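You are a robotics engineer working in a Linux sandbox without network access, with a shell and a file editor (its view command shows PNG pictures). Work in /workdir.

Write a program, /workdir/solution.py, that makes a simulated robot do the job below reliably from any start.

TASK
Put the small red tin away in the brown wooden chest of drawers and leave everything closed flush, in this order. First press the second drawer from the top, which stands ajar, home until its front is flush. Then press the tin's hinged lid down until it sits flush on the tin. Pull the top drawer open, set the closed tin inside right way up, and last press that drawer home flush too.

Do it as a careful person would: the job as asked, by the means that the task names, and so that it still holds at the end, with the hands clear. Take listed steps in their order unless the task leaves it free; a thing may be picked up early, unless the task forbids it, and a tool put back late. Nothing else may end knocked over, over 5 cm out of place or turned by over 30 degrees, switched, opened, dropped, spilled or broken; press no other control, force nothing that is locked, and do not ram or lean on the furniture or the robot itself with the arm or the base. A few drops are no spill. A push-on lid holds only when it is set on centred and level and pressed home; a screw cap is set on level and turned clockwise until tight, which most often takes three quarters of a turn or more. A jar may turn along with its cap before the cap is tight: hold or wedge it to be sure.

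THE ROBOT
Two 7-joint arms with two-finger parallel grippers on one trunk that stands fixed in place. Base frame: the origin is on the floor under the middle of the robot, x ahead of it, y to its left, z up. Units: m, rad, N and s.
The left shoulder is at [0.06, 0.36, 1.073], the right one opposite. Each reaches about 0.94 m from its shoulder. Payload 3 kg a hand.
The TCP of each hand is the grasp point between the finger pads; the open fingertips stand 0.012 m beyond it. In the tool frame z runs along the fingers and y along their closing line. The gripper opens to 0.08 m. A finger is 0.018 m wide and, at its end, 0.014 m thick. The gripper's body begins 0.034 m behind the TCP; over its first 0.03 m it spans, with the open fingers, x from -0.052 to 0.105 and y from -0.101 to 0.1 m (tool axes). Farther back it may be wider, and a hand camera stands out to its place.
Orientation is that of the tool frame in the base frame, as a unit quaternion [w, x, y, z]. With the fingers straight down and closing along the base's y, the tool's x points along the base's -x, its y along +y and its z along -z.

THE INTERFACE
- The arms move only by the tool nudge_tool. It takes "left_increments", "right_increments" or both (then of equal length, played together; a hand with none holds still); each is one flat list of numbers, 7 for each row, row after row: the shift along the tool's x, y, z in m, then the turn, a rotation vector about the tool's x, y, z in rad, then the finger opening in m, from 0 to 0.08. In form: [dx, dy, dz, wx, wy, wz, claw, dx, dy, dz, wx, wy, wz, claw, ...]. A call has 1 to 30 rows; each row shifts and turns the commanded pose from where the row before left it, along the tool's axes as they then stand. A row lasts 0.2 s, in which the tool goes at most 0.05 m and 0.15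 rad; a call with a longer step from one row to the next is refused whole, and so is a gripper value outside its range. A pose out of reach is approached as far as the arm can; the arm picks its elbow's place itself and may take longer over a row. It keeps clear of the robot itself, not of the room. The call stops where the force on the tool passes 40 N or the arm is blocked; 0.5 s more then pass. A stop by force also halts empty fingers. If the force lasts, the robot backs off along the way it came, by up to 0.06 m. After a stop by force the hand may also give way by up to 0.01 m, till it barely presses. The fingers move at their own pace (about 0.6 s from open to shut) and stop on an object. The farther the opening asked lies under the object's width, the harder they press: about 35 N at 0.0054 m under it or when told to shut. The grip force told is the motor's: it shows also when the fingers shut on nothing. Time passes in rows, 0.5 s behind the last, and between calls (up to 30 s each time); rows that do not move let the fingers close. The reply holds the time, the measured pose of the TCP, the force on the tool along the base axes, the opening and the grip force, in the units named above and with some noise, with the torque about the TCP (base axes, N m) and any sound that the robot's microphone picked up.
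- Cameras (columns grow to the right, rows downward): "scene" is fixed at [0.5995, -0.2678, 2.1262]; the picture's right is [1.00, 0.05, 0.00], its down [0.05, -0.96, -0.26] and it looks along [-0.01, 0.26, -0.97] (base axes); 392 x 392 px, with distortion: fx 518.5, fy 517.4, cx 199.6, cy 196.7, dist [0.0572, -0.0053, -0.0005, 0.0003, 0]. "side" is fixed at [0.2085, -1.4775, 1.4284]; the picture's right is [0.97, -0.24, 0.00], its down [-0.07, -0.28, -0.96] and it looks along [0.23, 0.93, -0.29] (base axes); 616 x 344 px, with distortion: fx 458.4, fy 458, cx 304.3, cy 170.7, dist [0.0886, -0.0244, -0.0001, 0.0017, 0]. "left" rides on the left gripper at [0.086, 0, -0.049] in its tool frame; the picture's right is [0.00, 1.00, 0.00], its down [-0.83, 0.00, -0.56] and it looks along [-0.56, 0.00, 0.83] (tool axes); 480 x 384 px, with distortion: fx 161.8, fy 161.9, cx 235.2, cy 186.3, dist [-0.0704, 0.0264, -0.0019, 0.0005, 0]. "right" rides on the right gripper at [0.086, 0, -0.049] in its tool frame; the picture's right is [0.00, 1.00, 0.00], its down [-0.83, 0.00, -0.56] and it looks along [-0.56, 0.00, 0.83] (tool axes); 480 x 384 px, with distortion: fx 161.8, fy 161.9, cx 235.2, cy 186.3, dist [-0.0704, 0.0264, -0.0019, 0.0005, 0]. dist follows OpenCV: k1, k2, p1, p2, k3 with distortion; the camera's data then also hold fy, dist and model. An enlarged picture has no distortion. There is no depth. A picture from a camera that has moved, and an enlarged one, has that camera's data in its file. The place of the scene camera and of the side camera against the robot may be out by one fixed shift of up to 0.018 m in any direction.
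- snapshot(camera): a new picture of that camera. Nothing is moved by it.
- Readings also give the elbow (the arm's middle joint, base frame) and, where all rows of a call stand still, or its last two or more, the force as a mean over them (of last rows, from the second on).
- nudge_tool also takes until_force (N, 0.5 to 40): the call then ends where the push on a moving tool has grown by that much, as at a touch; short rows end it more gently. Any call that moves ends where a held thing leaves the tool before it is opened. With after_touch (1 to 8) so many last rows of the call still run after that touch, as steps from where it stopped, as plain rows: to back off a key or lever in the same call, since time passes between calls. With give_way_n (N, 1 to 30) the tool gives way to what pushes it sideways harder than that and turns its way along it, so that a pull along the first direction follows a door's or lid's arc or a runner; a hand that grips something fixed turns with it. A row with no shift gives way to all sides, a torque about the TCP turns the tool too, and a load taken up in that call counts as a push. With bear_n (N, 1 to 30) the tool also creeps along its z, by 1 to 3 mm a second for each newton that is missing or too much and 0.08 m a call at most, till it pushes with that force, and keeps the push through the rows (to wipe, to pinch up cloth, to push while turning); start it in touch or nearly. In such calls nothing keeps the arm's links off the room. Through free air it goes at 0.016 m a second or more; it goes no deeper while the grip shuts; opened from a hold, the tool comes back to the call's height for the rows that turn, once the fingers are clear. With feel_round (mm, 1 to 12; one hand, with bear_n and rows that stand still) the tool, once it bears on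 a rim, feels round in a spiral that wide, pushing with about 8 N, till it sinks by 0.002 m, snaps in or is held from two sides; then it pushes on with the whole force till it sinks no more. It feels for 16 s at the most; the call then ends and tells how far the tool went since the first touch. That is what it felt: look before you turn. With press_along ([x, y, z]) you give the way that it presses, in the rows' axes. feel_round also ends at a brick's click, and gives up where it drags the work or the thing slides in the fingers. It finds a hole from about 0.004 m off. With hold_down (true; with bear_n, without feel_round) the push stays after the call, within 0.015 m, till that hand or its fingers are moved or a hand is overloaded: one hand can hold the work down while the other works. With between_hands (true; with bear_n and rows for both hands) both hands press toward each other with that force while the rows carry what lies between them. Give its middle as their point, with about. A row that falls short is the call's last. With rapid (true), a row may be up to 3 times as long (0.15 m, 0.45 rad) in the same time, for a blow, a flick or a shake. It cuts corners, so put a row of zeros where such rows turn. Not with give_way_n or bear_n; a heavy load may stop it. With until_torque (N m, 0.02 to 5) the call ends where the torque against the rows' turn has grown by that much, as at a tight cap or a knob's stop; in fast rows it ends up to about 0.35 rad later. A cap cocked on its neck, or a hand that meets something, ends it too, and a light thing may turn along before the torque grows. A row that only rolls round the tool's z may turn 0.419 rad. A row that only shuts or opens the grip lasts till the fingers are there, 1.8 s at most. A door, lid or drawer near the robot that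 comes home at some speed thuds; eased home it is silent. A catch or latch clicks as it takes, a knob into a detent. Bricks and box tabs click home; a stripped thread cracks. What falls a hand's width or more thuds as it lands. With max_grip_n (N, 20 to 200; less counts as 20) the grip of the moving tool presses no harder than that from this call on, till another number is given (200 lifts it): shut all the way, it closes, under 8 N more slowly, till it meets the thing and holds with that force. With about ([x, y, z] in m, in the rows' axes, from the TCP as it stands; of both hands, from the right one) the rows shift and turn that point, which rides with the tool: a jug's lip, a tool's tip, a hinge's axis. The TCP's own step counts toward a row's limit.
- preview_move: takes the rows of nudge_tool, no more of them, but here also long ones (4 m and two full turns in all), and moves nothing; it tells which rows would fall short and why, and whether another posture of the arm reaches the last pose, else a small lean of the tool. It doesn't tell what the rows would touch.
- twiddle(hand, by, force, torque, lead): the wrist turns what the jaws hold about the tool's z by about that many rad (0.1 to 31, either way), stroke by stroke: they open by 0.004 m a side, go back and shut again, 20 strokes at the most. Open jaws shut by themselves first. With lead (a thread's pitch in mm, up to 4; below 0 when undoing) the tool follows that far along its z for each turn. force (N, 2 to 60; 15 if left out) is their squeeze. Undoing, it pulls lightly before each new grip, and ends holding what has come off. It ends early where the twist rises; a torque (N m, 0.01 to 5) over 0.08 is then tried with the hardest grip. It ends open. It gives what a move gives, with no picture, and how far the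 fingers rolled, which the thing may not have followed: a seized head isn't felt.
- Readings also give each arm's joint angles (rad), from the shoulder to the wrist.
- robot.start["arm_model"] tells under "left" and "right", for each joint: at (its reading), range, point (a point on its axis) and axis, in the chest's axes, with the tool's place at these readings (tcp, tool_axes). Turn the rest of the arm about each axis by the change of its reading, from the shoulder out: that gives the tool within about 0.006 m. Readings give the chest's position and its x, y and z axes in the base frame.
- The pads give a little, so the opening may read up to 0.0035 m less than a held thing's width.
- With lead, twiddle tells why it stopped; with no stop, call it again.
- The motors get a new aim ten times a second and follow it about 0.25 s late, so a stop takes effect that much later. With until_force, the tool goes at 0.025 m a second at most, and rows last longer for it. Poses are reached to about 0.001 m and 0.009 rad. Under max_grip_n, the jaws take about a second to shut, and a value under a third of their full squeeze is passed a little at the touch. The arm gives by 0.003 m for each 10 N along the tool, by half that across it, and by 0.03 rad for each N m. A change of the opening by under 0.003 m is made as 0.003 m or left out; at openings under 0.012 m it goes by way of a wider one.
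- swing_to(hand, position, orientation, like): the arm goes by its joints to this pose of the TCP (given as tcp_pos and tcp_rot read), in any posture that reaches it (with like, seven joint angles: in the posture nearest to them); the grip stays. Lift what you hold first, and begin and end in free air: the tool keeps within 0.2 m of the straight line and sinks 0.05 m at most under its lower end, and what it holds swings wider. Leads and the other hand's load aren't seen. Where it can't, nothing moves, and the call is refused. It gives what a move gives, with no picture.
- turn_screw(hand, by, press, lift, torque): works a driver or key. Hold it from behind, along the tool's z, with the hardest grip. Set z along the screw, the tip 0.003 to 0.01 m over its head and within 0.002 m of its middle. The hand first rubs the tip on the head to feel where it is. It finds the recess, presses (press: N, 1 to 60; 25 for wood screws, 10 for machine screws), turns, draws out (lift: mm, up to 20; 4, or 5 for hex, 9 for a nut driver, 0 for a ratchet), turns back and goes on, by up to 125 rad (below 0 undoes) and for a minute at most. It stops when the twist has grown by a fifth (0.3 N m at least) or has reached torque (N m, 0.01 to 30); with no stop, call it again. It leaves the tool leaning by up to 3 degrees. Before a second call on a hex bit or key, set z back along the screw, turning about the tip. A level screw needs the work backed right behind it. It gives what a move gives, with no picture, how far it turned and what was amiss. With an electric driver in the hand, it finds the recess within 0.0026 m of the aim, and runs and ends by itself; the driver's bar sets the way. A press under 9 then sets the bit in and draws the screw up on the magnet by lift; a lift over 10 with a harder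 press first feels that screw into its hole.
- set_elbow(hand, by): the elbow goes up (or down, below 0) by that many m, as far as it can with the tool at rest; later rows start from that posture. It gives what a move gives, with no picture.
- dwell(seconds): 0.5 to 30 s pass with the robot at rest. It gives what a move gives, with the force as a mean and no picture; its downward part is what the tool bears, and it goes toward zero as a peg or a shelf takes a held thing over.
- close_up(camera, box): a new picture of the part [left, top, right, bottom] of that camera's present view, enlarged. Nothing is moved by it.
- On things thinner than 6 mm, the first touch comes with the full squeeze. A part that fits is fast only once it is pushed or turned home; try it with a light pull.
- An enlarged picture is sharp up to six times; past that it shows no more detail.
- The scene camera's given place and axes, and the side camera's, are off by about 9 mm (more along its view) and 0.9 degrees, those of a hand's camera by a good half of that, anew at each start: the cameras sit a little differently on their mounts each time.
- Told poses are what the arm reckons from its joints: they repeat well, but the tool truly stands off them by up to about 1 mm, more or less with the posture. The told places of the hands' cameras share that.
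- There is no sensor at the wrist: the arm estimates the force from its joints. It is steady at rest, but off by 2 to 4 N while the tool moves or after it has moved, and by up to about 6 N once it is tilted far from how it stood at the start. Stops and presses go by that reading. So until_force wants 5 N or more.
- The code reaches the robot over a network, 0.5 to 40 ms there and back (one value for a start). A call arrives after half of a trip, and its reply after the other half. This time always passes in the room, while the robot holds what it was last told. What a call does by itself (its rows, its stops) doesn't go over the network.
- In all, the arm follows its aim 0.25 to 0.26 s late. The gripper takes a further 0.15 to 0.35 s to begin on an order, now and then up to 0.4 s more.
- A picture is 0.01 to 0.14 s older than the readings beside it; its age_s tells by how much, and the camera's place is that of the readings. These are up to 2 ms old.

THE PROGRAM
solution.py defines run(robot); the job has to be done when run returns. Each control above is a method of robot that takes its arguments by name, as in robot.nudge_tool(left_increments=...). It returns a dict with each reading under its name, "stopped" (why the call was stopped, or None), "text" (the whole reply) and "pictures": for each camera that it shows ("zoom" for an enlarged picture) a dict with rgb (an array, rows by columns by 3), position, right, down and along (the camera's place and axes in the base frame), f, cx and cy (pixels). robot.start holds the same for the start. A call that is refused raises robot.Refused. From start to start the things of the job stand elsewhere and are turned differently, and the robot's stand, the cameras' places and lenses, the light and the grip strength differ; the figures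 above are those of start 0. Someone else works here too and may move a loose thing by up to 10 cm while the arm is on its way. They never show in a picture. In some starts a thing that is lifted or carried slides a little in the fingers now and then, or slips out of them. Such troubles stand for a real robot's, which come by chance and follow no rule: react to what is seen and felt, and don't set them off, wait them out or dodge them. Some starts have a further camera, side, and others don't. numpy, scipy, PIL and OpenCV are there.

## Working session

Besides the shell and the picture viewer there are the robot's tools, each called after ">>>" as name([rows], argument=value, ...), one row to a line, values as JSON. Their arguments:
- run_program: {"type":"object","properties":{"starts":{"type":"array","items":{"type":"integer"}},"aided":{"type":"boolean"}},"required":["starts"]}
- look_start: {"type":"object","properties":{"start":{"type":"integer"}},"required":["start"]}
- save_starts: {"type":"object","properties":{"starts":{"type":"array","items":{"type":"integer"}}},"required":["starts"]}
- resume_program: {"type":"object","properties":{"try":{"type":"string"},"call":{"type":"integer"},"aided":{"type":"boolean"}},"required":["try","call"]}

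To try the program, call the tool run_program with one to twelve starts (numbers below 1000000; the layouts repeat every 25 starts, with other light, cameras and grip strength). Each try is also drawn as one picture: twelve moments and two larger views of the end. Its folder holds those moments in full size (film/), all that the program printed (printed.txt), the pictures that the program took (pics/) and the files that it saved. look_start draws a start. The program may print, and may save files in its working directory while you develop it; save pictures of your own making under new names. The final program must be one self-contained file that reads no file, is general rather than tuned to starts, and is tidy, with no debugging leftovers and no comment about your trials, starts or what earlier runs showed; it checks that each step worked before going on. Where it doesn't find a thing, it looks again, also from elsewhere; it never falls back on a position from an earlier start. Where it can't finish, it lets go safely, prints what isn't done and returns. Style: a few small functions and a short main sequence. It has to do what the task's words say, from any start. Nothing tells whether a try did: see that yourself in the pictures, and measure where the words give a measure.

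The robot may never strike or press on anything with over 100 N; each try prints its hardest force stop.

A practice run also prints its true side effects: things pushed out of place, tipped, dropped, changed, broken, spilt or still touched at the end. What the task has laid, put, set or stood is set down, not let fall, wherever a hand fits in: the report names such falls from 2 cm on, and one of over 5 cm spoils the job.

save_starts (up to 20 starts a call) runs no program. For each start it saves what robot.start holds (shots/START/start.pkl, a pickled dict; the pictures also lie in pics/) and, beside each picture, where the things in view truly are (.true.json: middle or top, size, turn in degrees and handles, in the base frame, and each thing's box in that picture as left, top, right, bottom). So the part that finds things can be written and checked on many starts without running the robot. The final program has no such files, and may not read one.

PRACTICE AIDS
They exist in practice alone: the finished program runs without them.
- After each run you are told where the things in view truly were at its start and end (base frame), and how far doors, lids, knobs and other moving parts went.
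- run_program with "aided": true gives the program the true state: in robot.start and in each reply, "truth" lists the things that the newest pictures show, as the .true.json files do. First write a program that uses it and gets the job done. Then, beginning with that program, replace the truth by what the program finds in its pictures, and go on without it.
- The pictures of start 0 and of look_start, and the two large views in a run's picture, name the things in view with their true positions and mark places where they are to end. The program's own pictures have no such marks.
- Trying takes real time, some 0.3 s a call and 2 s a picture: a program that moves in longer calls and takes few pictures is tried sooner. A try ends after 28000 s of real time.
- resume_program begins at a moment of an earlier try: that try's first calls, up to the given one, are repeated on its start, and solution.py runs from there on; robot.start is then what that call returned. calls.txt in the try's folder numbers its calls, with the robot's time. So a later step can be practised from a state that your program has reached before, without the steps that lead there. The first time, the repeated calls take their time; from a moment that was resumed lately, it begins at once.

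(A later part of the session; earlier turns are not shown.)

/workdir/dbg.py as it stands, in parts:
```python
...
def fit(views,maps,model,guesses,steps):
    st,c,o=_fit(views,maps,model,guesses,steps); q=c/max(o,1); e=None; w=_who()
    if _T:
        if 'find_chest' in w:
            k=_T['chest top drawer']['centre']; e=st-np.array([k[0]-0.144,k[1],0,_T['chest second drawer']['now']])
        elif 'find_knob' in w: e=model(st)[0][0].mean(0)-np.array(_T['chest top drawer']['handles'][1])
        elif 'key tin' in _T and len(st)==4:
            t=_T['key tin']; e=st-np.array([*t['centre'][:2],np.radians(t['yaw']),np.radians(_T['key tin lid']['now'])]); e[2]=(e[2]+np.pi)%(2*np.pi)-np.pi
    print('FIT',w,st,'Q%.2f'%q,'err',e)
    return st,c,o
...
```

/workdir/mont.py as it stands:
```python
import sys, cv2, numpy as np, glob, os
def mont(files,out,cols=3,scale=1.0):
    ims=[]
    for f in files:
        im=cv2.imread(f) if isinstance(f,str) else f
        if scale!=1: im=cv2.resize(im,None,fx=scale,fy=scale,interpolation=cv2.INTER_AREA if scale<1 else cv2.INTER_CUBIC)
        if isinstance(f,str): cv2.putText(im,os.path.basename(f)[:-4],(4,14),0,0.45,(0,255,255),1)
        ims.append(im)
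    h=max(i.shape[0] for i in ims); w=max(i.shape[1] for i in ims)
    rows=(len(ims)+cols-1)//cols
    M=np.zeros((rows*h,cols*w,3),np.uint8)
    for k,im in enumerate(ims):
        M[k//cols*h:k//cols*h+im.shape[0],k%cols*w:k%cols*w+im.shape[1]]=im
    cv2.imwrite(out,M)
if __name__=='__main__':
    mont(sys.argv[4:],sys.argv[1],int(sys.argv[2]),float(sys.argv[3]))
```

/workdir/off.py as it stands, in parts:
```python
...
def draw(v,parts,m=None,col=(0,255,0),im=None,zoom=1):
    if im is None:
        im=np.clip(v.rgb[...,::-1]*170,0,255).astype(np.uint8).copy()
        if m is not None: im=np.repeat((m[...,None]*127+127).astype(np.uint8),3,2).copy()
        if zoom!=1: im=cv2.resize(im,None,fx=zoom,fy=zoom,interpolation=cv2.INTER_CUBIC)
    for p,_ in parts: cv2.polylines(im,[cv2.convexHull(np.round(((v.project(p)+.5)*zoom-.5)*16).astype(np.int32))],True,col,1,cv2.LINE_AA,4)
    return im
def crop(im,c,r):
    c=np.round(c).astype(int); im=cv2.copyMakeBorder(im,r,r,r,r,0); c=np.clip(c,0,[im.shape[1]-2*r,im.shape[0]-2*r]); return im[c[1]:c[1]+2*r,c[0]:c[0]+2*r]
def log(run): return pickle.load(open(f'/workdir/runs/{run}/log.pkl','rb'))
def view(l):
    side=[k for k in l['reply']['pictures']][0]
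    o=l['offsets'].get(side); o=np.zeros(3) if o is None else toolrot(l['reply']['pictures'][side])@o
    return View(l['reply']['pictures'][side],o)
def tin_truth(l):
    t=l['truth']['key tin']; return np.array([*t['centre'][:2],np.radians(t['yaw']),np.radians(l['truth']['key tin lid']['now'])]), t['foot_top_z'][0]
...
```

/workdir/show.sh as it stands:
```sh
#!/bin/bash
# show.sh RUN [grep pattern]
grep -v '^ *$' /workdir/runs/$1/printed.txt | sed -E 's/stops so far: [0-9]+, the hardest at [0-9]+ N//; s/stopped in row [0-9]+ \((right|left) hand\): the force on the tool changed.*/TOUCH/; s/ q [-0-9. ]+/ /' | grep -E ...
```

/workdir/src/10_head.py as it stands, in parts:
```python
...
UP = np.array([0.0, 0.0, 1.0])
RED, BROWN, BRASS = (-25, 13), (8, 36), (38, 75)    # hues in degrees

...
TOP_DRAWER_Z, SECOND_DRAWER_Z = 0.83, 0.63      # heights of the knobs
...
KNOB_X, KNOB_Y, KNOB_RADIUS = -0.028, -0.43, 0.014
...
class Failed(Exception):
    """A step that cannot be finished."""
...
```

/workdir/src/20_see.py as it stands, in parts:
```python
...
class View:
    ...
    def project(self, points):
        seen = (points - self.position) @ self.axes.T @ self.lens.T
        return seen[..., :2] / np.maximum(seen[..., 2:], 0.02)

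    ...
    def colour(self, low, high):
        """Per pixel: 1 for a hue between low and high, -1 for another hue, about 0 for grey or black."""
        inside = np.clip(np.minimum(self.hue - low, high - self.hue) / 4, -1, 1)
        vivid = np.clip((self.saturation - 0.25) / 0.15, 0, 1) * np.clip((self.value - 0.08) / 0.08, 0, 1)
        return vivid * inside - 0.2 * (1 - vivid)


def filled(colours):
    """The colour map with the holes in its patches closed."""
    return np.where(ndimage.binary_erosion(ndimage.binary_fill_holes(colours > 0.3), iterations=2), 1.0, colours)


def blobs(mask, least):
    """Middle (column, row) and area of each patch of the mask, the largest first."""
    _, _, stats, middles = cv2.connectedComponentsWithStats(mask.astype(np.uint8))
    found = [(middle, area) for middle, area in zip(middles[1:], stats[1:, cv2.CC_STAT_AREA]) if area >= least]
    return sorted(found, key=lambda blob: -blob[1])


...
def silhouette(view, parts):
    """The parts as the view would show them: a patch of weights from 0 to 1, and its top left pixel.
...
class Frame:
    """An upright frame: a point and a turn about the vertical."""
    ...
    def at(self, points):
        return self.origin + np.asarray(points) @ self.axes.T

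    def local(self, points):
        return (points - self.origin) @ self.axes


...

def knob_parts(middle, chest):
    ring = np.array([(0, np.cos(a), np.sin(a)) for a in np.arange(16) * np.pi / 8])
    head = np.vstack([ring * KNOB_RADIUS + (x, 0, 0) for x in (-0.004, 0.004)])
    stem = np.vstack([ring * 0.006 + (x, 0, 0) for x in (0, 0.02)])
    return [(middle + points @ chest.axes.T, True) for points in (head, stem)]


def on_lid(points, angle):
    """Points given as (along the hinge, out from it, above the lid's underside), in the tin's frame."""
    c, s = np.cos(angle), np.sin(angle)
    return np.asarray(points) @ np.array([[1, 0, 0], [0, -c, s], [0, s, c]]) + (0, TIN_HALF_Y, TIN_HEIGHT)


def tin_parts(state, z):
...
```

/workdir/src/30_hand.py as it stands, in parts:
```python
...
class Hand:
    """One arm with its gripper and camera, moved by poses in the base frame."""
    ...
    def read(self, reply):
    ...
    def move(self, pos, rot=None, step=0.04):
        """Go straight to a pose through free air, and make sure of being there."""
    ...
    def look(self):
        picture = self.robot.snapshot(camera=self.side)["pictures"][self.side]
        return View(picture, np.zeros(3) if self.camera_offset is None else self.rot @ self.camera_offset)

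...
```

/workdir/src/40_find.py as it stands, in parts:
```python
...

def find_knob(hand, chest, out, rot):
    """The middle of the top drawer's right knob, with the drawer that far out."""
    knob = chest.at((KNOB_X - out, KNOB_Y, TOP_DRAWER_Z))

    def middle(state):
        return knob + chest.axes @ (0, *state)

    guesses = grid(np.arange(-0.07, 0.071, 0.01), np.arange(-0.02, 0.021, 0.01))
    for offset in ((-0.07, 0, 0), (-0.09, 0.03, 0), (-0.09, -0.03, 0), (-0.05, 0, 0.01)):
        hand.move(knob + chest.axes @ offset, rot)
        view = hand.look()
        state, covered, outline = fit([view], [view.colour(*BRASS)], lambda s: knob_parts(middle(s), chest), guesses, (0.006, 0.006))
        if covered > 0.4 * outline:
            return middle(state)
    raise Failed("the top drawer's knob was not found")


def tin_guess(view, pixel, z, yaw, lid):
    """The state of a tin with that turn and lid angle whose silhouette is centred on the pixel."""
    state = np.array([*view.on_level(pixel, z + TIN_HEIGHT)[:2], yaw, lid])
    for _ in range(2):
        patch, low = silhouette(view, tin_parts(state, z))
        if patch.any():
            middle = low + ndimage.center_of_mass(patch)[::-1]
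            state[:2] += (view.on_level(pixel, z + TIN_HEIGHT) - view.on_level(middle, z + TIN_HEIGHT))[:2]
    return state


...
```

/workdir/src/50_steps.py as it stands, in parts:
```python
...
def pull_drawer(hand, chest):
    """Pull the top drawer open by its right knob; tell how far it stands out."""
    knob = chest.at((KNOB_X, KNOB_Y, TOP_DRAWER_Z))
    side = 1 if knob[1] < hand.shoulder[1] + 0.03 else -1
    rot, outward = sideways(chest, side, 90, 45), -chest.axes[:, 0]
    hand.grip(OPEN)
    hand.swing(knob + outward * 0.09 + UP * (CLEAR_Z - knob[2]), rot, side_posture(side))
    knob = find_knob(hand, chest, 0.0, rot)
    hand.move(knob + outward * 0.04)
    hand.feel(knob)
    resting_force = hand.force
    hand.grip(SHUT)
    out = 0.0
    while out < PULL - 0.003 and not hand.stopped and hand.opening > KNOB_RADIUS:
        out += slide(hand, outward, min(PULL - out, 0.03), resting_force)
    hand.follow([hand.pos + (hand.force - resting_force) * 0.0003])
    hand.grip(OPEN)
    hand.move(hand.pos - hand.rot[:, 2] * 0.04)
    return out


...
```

```bash
cd /workdir && for s in 19 8 2; do echo == $s; ./show.sh 008_start$s 'knob.*Q|Failed|Error' 170; done; ./show.sh 008_start1 'FIT|TIN|limit|thud|click' 210; ./show.sh 008_start8 'limit' 200
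python3 - <<'E'
from off import *
ims=[]
for r in ('008_start19','008_start8','008_start2','008_start1'):
    l=[l for l in log(r) if l['who'].split('/')[-2]=='find_knob'][0]
    v=view(l); k=np.array(l['truth']['chest top drawer']['handles'][1]); c=v.project(k); ch=Frame(0,0,0,0)
    ims.append(crop(draw(v,[],zoom=2),c*2,130)); ims.append(crop(draw(v,[],v.colour(*BRASS),zoom=2),c*2,130))
    ims.append(crop(cv2.resize(np.repeat(np.clip(v.hue*4,0,255).astype(np.uint8)[...,None],3,2),None,fx=2,fy=2),c*2,130))
    yy,xx=np.mgrid[:384,:480]; d=np.hypot(xx-c[0],yy-c[1])
    for n,m in (('knob',d<9),('wood',(d>22)&(d<35))): print(r,n,np.percentile(v.hue[m],[10,50,90]),np.median(v.saturation[m]),np.median(v.value[m]))
mont(ims,'v/m.png',6,1)
E
```

```text
== 19
FIT pull_drawer/find_knob [0.019 0.001] Q0.28 err [ 0.004 -0.001  0.001]
FIT pull_drawer/find_knob [0.02  0.001] Q0.15 err [ 0.004 -0.     0.001]
FIT pull_drawer/find_knob [0.019 0.001] Q0.24 err [ 0.004 -0.001  0.001]
FIT pull_drawer/find_knob [0.02  0.002] Q0.26 err [ 0.004 -0.     0.002]
    raise Failed("the top drawer's knob was not found")
<run_path>.Failed: the top drawer's knob was not found
== 8
FIT pull_drawer/find_knob [-0.272  0.043] Q0.59 err [ 0.001 -0.306  0.043]
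    raise Failed(f"the {self.side} arm was stopped on its way: {self.stopped}")
<run_path>.Failed: the right arm was stopped on its way: stopped in row 7 (right hand): the force on the tool passed its limit at 40 N (the readings are from after the st
== 2
FIT pull_drawer/find_knob [0.019 0.   ] Q0.26 err [0.002 0.001 0.   ]
FIT pull_drawer/find_knob [ 0.02 -0.  ] Q0.13 err [ 0.002  0.001 -0.   ]
FIT pull_drawer/find_knob [ 0.019 -0.001] Q0.26 err [ 0.002  0.001 -0.001]
FIT pull_drawer/find_knob [ 0.019 -0.   ] Q0.35 err [ 0.002  0.001 -0.   ]
    raise Failed("the top drawer's knob was not found")
<run_path>.Failed: the top drawer's knob was not found
#1 t1.0 move l p [0.466 0.309 1.319] F [-0.8, 0.3, -1.5] o 0.0799 TIN ((0.727, -0.144, 0.993), -82.0, 0, 90.0)
FIT find_chest [ 0.646 -0.087  0.01   0.082] Q0.69 err [ 0.005 -0.027  0.01   0.002]
#25 t38.8 press_drawer/slide r p [ 0.626 -0.151  0.659] F [-26.3, 4.8, 2.3] o 0.0 heard: thud 
FIT search_tin/tin_in [ 0.733 -0.143  4.839  1.511] Q0.89 err [ 0.006  0.001 -0.013 -0.06 ]
FIT close_tin/hover/tin_in [ 0.729 -0.145  4.87   1.572] Q0.90 err [ 0.002 -0.001  0.018  0.001]
#38 t64.8 close_tin/fold_lid r p [ 0.72  -0.145  1.028] F [0.9, 1.2, 1.0] o 0.0 TIN ((0.721, -0.145, 0.993), -81.0, 0, 6.2)
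#39 t65.5 close_tin/fold_lid/move r p [ 0.721 -0.145  1.057] F [0.3, 0.7, 0.2] o 0.0 TIN ((0.721, -0.145, 0.993), -81.0, 0, 5.6)
FIT close_tin/hover/tin_in [ 0.723 -0.148  4.857  0.021] Q0.94 err [ 0.002 -0.003 -0.012 -0.077]
#43 t71.8 close_tin/press_lid/feel r p [ 0.712 -0.15   1.024] F [2.0, 0.9, 1.1] o 0.0 heard: click TOUCH
FIT pull_drawer/find_knob [0.028 0.   ] Q0.34 err [0.003 0.001 0.   ]
FIT pull_drawer/find_knob [0.028 0.001] Q0.35 err [0.003 0.002 0.001]
FIT pull_drawer/find_knob [0.027 0.001] Q0.19 err [0.003 0.    0.001]
FIT pull_drawer/find_knob [0.028 0.001] Q0.41 err [0.003 0.001 0.001]
FIT take_tin/hover/tin_in [ 0.723 -0.147  4.859 -0.343] Q0.90 err [ 0.001 -0.002 -0.01  -0.343]
#79 t128.4 take_tin/grip r p [ 0.72  -0.147  0.996] F [0.6, 1.3, 0.5] o 0.0599 TIN ((0.72, -0.145, 0.993), -82.0, 0, -0.0)
#80 t129.3 take_tin/move r p [ 0.72  -0.148  1.016] F [0.7, 1.0, -2.0] o 0.0599 TIN ((0.719, -0.146, 1.012), -82.0, 0, -0.0)
#81 t132.3 set_down/move r p [ 0.532 -0.088  1.015] F [1.0, 1.2, 0.0] o 0.0599 TIN ((0.53, -0.088, 1.012), 1.0, 1, -0.0)
#82 t134.7 set_down/move r p [ 0.532 -0.086  0.796] F [1.2, 0.8, -0.2] o 0.0599 TIN ((0.53, -0.086, 0.792), 1.0, 0, -0.0)
#93 t153.4 press_drawer/slide r p [ 0.39  -0.152  0.83 ] F [-19.9, 0.8, 3.5] o 0.0 TIN ((0.548, -0.087, 0.767), 0.0, 0, -0.0)
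#94 t154.8 press_drawer/slide r p [ 0.414 -0.152  0.83 ] F [-20.9, 0.0, 0.7] o 0.0 TIN ((0.573, -0.087, 0.767), 0.0, 0, -0.0)
#95 t156.2 press_drawer/slide r p [ 0.439 -0.153  0.83 ] F [-20.0, 1.3, 2.0] o 0.0 TIN ((0.598, -0.087, 0.767), 0.0, 0, -0.0)
#96 t157.5 press_drawer/slide r p [ 0.464 -0.153  0.83 ] F [-20.0, 0.7, 0.3] o 0.0 TIN ((0.623, -0.087, 0.767), 0.0, 0, -0.0)
#97 t158.9 press_drawer/slide r p [ 0.489 -0.152  0.83 ] F [-18.6, 2.8, -1.5] o 0.0 TIN ((0.648, -0.087, 0.767), 0.0, 0, -0.0)
#98 t160.2 press_drawer/slide r p [ 0.514 -0.153  0.83 ] F [-20.0, 1.6, 1.4] o 0.0 TIN ((0.673, -0.087, 0.767), 0.0, 0, -0.0)
#99 t161.6 press_drawer/slide r p [ 0.539 -0.152  0.831] F [-21.7, 1.8, -0.2] o 0.0 TIN ((0.698, -0.087, 0.767), 0.0, 0, -0.0)
#100 t163.0 press_drawer/slide r p [ 0.564 -0.152  0.831] F [-17.6, 2.9, -1.1] o 0.0 TIN ((0.723, -0.087, 0.767), 0.0, 0, -0.0)
#101 t164.3 press_drawer/slide r p [ 0.589 -0.152  0.831] F [-20.7, 4.1, -1.8] o 0.0 TIN ((0.747, -0.087, 0.767), 0.0, 0, -0.0)
#102 t165.7 press_drawer/slide r p [ 0.614 -0.153  0.831] F [-18.6, 2.9, -0.8] o 0.0 TIN ((0.773, -0.087, 0.767), 0.0, 0, -0.0)
#103 t167.1 press_drawer/slide r p [ 0.62  -0.153  0.831] F [-20.0, 1.9, 1.8] o 0.0 TIN ((0.779, -0.087, 0.767), 0.0, 0, -0.0)
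#104 t168.2 press_drawer/slide r p [ 0.622 -0.152  0.831] F [-18.3, 3.6, -0.3] o 0.0 TIN ((0.781, -0.087, 0.767), 0.0, 0, -0.0)
#105 t169.4 press_drawer/slide r p [ 0.623 -0.153  0.831] F [-20.0, 3.5, 0.3] o 0.0 TIN ((0.782, -0.087, 0.767), 0.0, 0, -0.0)
#106 t170.5 press_drawer/slide r p [ 0.625 -0.153  0.831] F [-19.7, 2.2, 0.3] o 0.0 heard: thud TIN ((0.784, -0.087, 0.767), 0.0, 0, -0.0)
#107 t171.6 press_drawer/slide r p [ 0.626 -0.152  0.831] F [1.5, 4.7, -0.9] o 0.0011 stopped in row 3 (right hand): the force on the tool passed its limit at 40 N (the readings are from after the TIN ((0.785, 
#59 t99.1 pull_drawer/move r p [ 0.523 -0.479  0.869] F [1.5, 3.1, 1.1] o 0.0798 stopped in row 7 (right hand): the force on the tool passed its limit at 40 N (the readings are from after the 
<run_path>.Failed: the right arm was stopped on its way: stopped in row 7 (right hand): the force on the tool passed its limit at 40 N (the readings are from after the stop); the commanded pose is now
008_start19 knob [39.729 40.393 41.048] 0.9838194 0.3137255
008_start19 wood [26.932 29.772 31.087] 0.8737152 0.39215687
008_start8 knob [38.25  39.802 41.223] 0.99999946 0.23045267
008_start8 wood [27.32  29.188 30.817] 0.884169 0.33744857
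008_start2 knob [39.314 40.327 41.372] 0.9822494 0.3372093
008_start2 wood [27.498 29.74  31.284] 0.8489901 0.41860464
008_start1 knob [39.954 40.893 41.957] 0.9812861 0.296875
008_start1 wood [28.559 30.948 32.316] 0.88310474 0.38020834
```

View /workdir/v/m.png

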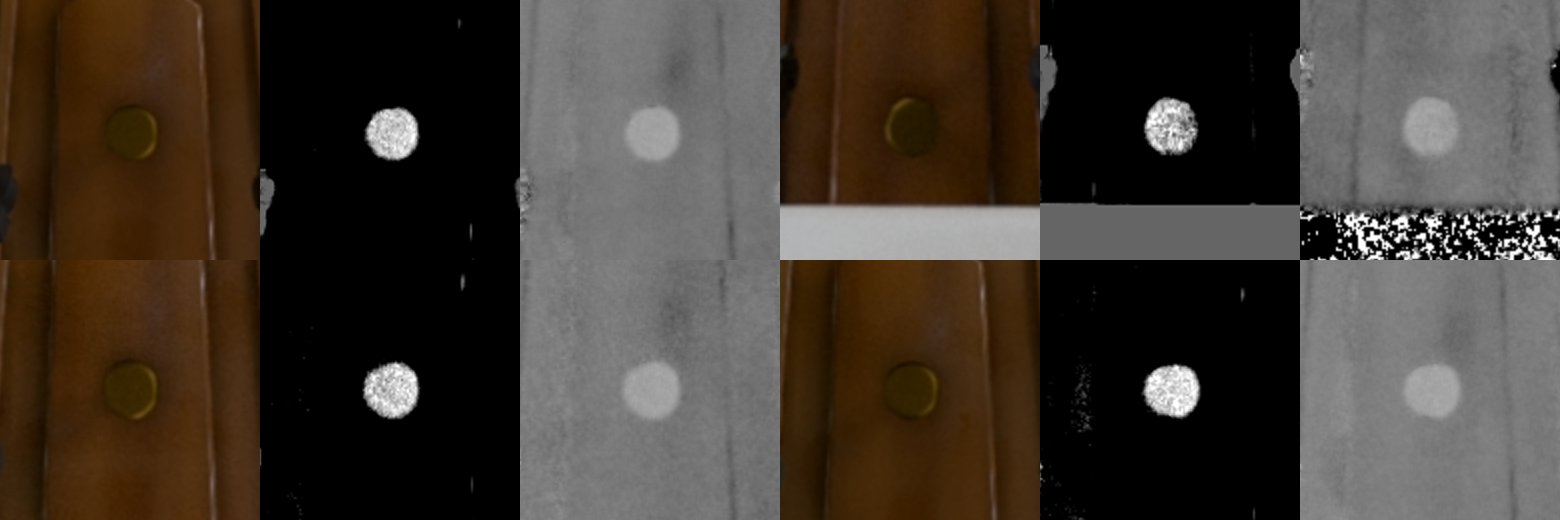

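```bash
cd /workdir && for s in 19 8 2 1; do echo == $s; ./show.sh 008_start$s 'feel_front/feel|press_drawer/(slide|feel)' 130 | head -11 | tail -11 | cut -d' ' -f1,5- ; done; grep -m1 'passed its limit' runs/008_start1/printed.txt | cut -c1-50; grep -n '^107\|^106' runs/008_start1/calls.txt | cut -c1-600
```

```text
== 19
#14 p [ 0.626 -0.15   0.829] F [1.3, -0.5, 1.0] o 0.0 TOUCH
#17 p [ 0.546 -0.151  0.66 ] F [1.3, -0.8, -1.0] o 0.0 TOUCH
#18 p [ 0.561 -0.15   0.659] F [-22.4, -6.0, 9.1] o 0.0 
#19 p [ 0.585 -0.15   0.659] F [-25.0, -3.8, 3.7] o 0.0 
#20 p [ 0.611 -0.15   0.659] F [-22.3, -3.7, 2.5] o 0.0 
#21 p [ 0.619 -0.15   0.659] F [-23.8, -2.6, -1.9] o 0.0 
#22 p [ 0.62  -0.15   0.659] F [-23.7, -1.7, 0.0] o 0.0 
#23 p [ 0.623 -0.15   0.659] F [-24.4, -4.0, 0.5] o 0.0 
#24 p [ 0.625 -0.15   0.659] F [-23.9, -4.5, -0.5] o 0.0 
#25 p [ 0.626 -0.15   0.659] F [-26.1, -3.7, 1.7] o 0.0 
#26 p [ 0.626 -0.15   0.659] F [-29.2, -3.9, 0.7] o 0.0 
== 8
#14 p [ 0.576 -0.144  0.83 ] F [-0.7, -0.1, -1.2] o 0.0 TOUCH
#17 p [ 0.496 -0.145  0.66 ] F [-0.6, 0.9, 1.1] o 0.0 TOUCH
#18 p [ 0.51  -0.145  0.659] F [-25.3, -3.8, 9.5] o 0.0 
#19 p [ 0.535 -0.145  0.66 ] F [-24.2, -4.2, 3.4] o 0.0 
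#20 p [ 0.56  -0.145  0.659] F [-24.7, -4.5, 4.9] o 0.0 
#21 p [ 0.569 -0.145  0.66 ] F [-24.9, -0.2, 0.4] o 0.0 
#22 p [ 0.571 -0.145  0.66 ] F [-25.9, -0.4, -2.4] o 0.0 
#23 p [ 0.573 -0.145  0.659] F [-24.9, 0.4, -0.1] o 0.0 
#24 p [ 0.575 -0.145  0.66 ] F [-26.4, 0.4, -0.5] o 0.0 
#25 p [ 0.576 -0.145  0.66 ] F [-29.9, 0.5, 1.5] o 0.0 
== 2
#14 p [ 0.676 -0.151  0.829] F [0.7, 0.9, -1.3] o 0.0 TOUCH
#17 p [ 0.596 -0.151  0.659] F [0.5, 4.0, -1.8] o 0.0 TOUCH
#18 p [ 0.612 -0.151  0.658] F [-20.7, -2.6, 6.9] o 0.0 
#19 p [ 0.636 -0.151  0.658] F [-21.7, -2.6, 3.3] o 0.0 
#20 p [ 0.661 -0.151  0.658] F [-23.7, -3.1, 2.2] o 0.0 
#21 p [ 0.669 -0.151  0.658] F [-23.3, -1.6, 1.8] o 0.0 
#22 p [ 0.671 -0.151  0.658] F [-24.4, -1.3, 1.6] o 0.0 
#23 p [ 0.673 -0.151  0.658] F [-24.0, -0.3, 1.3] o 0.0 
#24 p [ 0.675 -0.151  0.658] F [-24.3, -0.7, 1.9] o 0.0 heard: thud 
#25 p [ 0.676 -0.151  0.658] F [-27.6, -0.8, 3.2] o 0.0 
== 1
#14 p [ 0.626 -0.151  0.83 ] F [0.6, 5.1, -0.3] o 0.0 TOUCH
#17 p [ 0.546 -0.151  0.659] F [0.6, 5.3, 0.1] o 0.0 TOUCH
#18 p [ 0.562 -0.151  0.659] F [-23.9, -0.4, 8.7] o 0.0 
#19 p [ 0.586 -0.151  0.659] F [-22.9, 1.5, 2.7] o 0.0 
#20 p [ 0.612 -0.151  0.659] F [-24.0, 2.0, 2.8] o 0.0 
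#21 p [ 0.62  -0.151  0.659] F [-23.7, 2.2, 0.9] o 0.0 
#22 p [ 0.622 -0.151  0.659] F [-23.8, 1.8, 1.7] o 0.0 
#23 p [ 0.623 -0.151  0.659] F [-23.8, 3.7, 1.0] o 0.0 
#24 p [ 0.624 -0.151  0.659] F [-24.2, 4.4, -1.3] o 0.0 
#25 p [ 0.626 -0.151  0.659] F [-26.3, 4.8, 2.3] o 0.0 heard: thud 
#26 p [ 0.626 -0.151  0.659] F [-29.9, 4.6, 1.0] o 0.0 
#107 t171.6 press_drawer/slide r p [ 0.626 -0.152 
106:106 170.5 s nudge_tool
107:107 171.6 s nudge_tool
```

```bash
cd /workdir && cat src/10_head.py src/20_see.py src/30_hand.py > solution.py && cat >> solution.py <<'E'
def run(robot):
    h=Hand(robot,'right'); h.claw=0.0
    for i in range(16):
        row=[*np.array([0.0005,0,0])@h.rot,0,0,0,0.0]
        r=robot.nudge_tool(right_increments=[float(x) for x in row]); h.read(r)
        t=[x['now'] for x in r.get('truth',[]) if x['name']=='chest top drawer']
        print(i,h.pos,h.force,h.opening,t,[l[:200] for l in r['text'].split('\n') if 'heard' in l or 'stopped' in l])
        if h.stopped: break
E
```

```text
(no output)
```

>>> resume_program(try="008_start1", call=105, aided=true)

```text
start 1: the program ran to its end; ended at 181 s after 16 calls; force stops 0; side effects: chest drawer4 is still touched; picture: runs/009_start1/film.png
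truly, at the start (base frame, m): chest second drawer middle [0.705, -0.06, 0.604], slid to 0.08 (shut 0.0, open 0.308); key tin lid middle [0.759, -0.139, 1.037], turned to 90.0 degrees (shut 0.0, open 100.0); chest top drawer middle [0.785, -0.06, 0.804], slid to 0.0 (shut 0.0, open 0.308); key tin middle [0.727, -0.144, 0.993], turned -82.0 degrees; door key middle [0.714, -0.145, 0.984], turned -82.0 degrees; door key middle [0.74, -0.142, 0.984], turned -82.0 degrees; motocross helmet middle [0.821, 0.446, 1.103], turned -128.0 degrees; letter middle [0.76, 0.08, 0.981], turned 12.0 degrees
truly, at the end (base frame, m): chest second drawer middle [0.785, -0.06, 0.604], slid to 0.0 (shut 0.0, open 0.308); key tin lid middle [0.785, -0.088, 0.782], turned to -0.0 degrees (shut 0.0, open 100.0); chest top drawer middle [0.785, -0.06, 0.804], slid to -0.0 (shut 0.0, open 0.308); key tin middle [0.785, -0.087, 0.767], turned 0.0 degrees; door key middle [0.784, -0.073, 0.758], turned 1.0 degrees; letter middle [0.76, 0.08, 0.981], turned 12.0 degrees; polishing cloth middle [0.85, -0.06, 0.555], its own corners [[0.697, 0.017, 0.555], [0.697, 0.012, 0.556], [0.999, 0.013, 0.556], [0.999, 0.013, 0.555]], 52% lying open
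truly, parts that move: chest second drawer slides from 0 (shut) to 308 (open) mm: 80 at the start, -0 to 80 on the way, 0 at the end; key tin lid turns from 0 (shut) to 100 (open) degrees: 90 at the start, -0 to 90 on the way, -0 at the end; chest top drawer slides from 0 (shut) to 308 (open) mm: 0 at the start, 0 to 254.2 on the way, -0 at the end
0 [ 0.6241 -0.1527  0.8306] [-18.9   2.6   0.8] 0.0 [0.0019] []
1 [ 0.6241 -0.1527  0.8306] [-18.8   2.6   1.3] 0.0 [0.0019] []
2 [ 0.6244 -0.1527  0.8306] [-19.3   1.9   1.1] 0.0 [0.0017] []
3 [ 0.6255 -0.1525  0.8304] [-20.3   3.8   1. ] 0.0 [0.0004] ['heard: thud']
4 [ 0.6256 -0.1525  0.8304] [-19.7   4.    0.8] 0.0 [0.0004] []
5 [ 0.6258 -0.1525  0.8304] [-20.3   3.3   0.9] 0.0 [0.0002] []
6 [ 0.6259 -0.1525  0.8304] [-22.9   3.4   0.6] 0.0 [-0.0] []
7 [ 0.6259 -0.1525  0.8304] [-23.2   3.1   1. ] 0.0 [-0.0] []
8 [ 0.6259 -0.1524  0.8304] [-25.    1.3   1.9] 0.0 [-0.0] []
9 [ 0.6259 -0.1524  0.8304] [-27.3   1.5   2.4] 0.0 [-0.0] []
10 [ 0.6259 -0.1524  0.8304] [-27.7   1.2   2.4] 0.0 [-0.0] []
11 [ 0.6259 -0.1524  0.8304] [-30.1   1.2   3.1] 0.0 [-0.0] []
12 [ 0.6259 -0.1524  0.8304] [-30.    1.    2.9] 0.0 [-0.0] []
13 [ 0.6259 -0.1524  0.8303] [-32.6   0.7   3.6] 0.0 [-0.0] []
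14 [ 0.6259 -0.1524  0.8303] [-32.5   0.8   3.5] 0.0 [-0.0] []
15 [ 0.6259 -0.1524  0.8303] [-36.5  -1.1   4.8] 0.0 [-0.0] []
```

```bash
cd /workdir && grep '^#107' runs/008_start1/printed.txt | cut -c100-; cat src/10_head.py src/20_see.py src/30_hand.py > solution.py && cat >> solution.py <<'E'
def run(robot):
    h=Hand(robot,'right'); h.claw=0.0
    for i in range(3):
        row=[*np.array([0.002/3,0,0])@h.rot,0,0,0,0.0]
        r=robot.nudge_tool(right_increments=[float(x) for x in row]*3); h.read(r)
        t=[x['now'] for x in r.get('truth',[]) if x['name']=='chest top drawer']
        print(i,h.pos,h.force,h.opening,t,[l[:600] for l in r['text'].split('\n') if 'heard' in l or 'stopped' in l])
        if h.stopped: break
E
```

```text
 2.1 -1.9 1.3 1.5 stops so far: 1, the hardest at 40 N stopped in row 3 (right hand): the force on the tool passed its limit at 40 N (the readings are from after the TIN ((0.785, -0.087, 0.767), 0.0, 0, -0.0)
```

>>> resume_program(try="008_start1", call=106, aided=true)

```text
start 1: the program ran to its end; ended at 174 s after 3 calls; force stops 0; side effects: chest drawer4 is still touched; picture: runs/010_start1/film.png
truly, at the start (base frame, m): chest second drawer middle [0.705, -0.06, 0.604], slid to 0.08 (shut 0.0, open 0.308); key tin lid middle [0.759, -0.139, 1.037], turned to 90.0 degrees (shut 0.0, open 100.0); chest top drawer middle [0.785, -0.06, 0.804], slid to 0.0 (shut 0.0, open 0.308); key tin middle [0.727, -0.144, 0.993], turned -82.0 degrees; door key middle [0.714, -0.145, 0.984], turned -82.0 degrees; door key middle [0.74, -0.142, 0.984], turned -82.0 degrees; motocross helmet middle [0.821, 0.446, 1.103], turned -128.0 degrees; letter middle [0.76, 0.08, 0.981], turned 12.0 degrees
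truly, at the end (base frame, m): chest second drawer middle [0.785, -0.06, 0.604], slid to 0.0 (shut 0.0, open 0.308); chest top drawer middle [0.785, -0.06, 0.804], slid to -0.0 (shut 0.0, open 0.308); letter middle [0.76, 0.08, 0.981], turned 12.0 degrees
truly, parts that move: chest second drawer slides from 0 (shut) to 308 (open) mm: 80 at the start, 0 to 80 on the way, 0 at the end; key tin lid turns from 0 (shut) to 100 (open) degrees: 90 at the start, 90 to 90 on the way, 90 at the end; chest top drawer slides from 0 (shut) to 308 (open) mm: 0 at the start, 0 to 3.2 on the way, -0 at the end
0 [ 0.626  -0.1527  0.8306] [-23.4   1.6  -0.2] 0.0 [-0.0] []
1 [ 0.626  -0.1526  0.8306] [-29.9  -0.7   2. ] 0.0 [-0.0] []
2 [ 0.626  -0.1526  0.8306] [-35.   -0.8   2.7] 0.0 [-0.0] []
```

```bash
cd /workdir && python3 - <<'E'
def sub(f,a,b):
    s=open(f).read(); assert s.count(a)==1,(f,a,s.count(a)); open(f,'w').write(s.replace(a,b))
def cut(f,a,b,new):
    s=open(f).read(); i=s.index(a); j=s.index(b) if b else len(s); open(f,'w').write(s[:i]+new+s[j:])
sub('src/10_head.py',"RED, BROWN, BRASS = (-25, 13), (8, 36), (38, 75)    # hues in degrees","RED, BROWN = (-25, 13), (8, 36)     # hues in degrees\nBRASS_OVER_WOOD = np.array([5, 30])")
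cut('src/20_see.py','def knob_parts','def on_lid','')
cut('src/40_find.py','def find_knob','def tin_guess','''def knob_in(view, chest):
    """The middle of the top drawer's right knob: a disc of its size, yellower than the wood around it."""
    expected, inward = chest.at((KNOB_X, KNOB_Y, TOP_DRAWER_Z)), chest.axes[:, 0]
    disc = KNOB_RADIUS * np.array([(0, np.cos(a), np.sin(a)) for a in np.arange(24) * np.pi / 12]) @ chest.axes.T
    around, (left, top) = silhouette(view, [(expected + 4 * disc, True)])
    wood = np.median(view.hue[top:top + around.shape[0], left:left + around.shape[1]])
    brass = cv2.GaussianBlur(view.colour(*wood + BRASS_OVER_WOOD).astype(np.float32), (0, 0), 1.0)
    for pixel, area in blobs(brass > 0, 50):
        ray = view.ray(pixel)
        middle = view.position + ray * ((expected - view.position) @ inward) / (ray @ inward)
        _, dy, dz = np.abs((middle - expected) @ chest.axes)
        if dy < 0.08 and dz < 0.015 and 0.55 < area / silhouette(view, [(middle + disc, True)])[0].sum() < 1.5:
            return middle
    return None


def find_knob(hand, chest, rot):
    """Look at the top drawer's right knob, and move the chest's frame sideways to fit it."""
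    for aside, back in ((0.0, 0.07), (0.04, 0.09), (-0.03, 0.09), (0.0, 0.12)):
        hand.move(chest.at((KNOB_X - back, KNOB_Y + aside, TOP_DRAWER_Z)), rot)
        knob = knob_in(hand.look(), chest)
        if knob is not None:
            chest.origin += chest.axes[:, 1] * (chest.local(knob)[1] - KNOB_Y)
            return
    raise Failed("the top drawer's knob was not found")


''')
E
python3 - <<'E'
from off import *
for r in ('006_start0','008_start19','008_start8','008_start2','008_start1'):
  for l in [l for l in log(r) if l['who'].split('/')[-2]=='find_knob']:
    v=view(l); k=np.array(l['truth']['chest top drawer']['handles'][1]); ch=Frame(k[0]+0.028,k[1]+0.43-0.03,0,0.01)
    m=knob_in(v,ch); print(r,None if m is None else (m-k)*1000)
l=log('008_start1')[-1]; v=view(l); st,z=tin_truth(l)
mont([draw(v,[]),draw(v,tin_parts(st,z),filled(v.colour(*RED)))],'v/m.png',2,1)
E
```

```text
006_start0 [ 3.984  1.46  -4.02 ]
006_start0 [ 3.998  0.074 -0.935]
008_start19 [ 4.017 -1.824  1.099]
008_start19 [ 4.022 -2.277  1.764]
008_start19 [ 4.006 -0.711  1.308]
008_start19 [ 4.015 -1.637  1.456]
008_start8 [ 4.006 -0.696 -0.381]
008_start2 [ 4.001 -0.19   0.357]
008_start2 [ 4.006 -0.715  0.17 ]
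008_start2 [ 3.991  0.756 -0.056]
008_start2 [ 4.001 -0.275 -0.219]
008_start1 [3.998 0.025 0.577]
008_start1 [ 4.001 -0.21   1.502]
008_start1 [3.995 0.346 0.715]
008_start1 [3.993 0.621 0.701]
```

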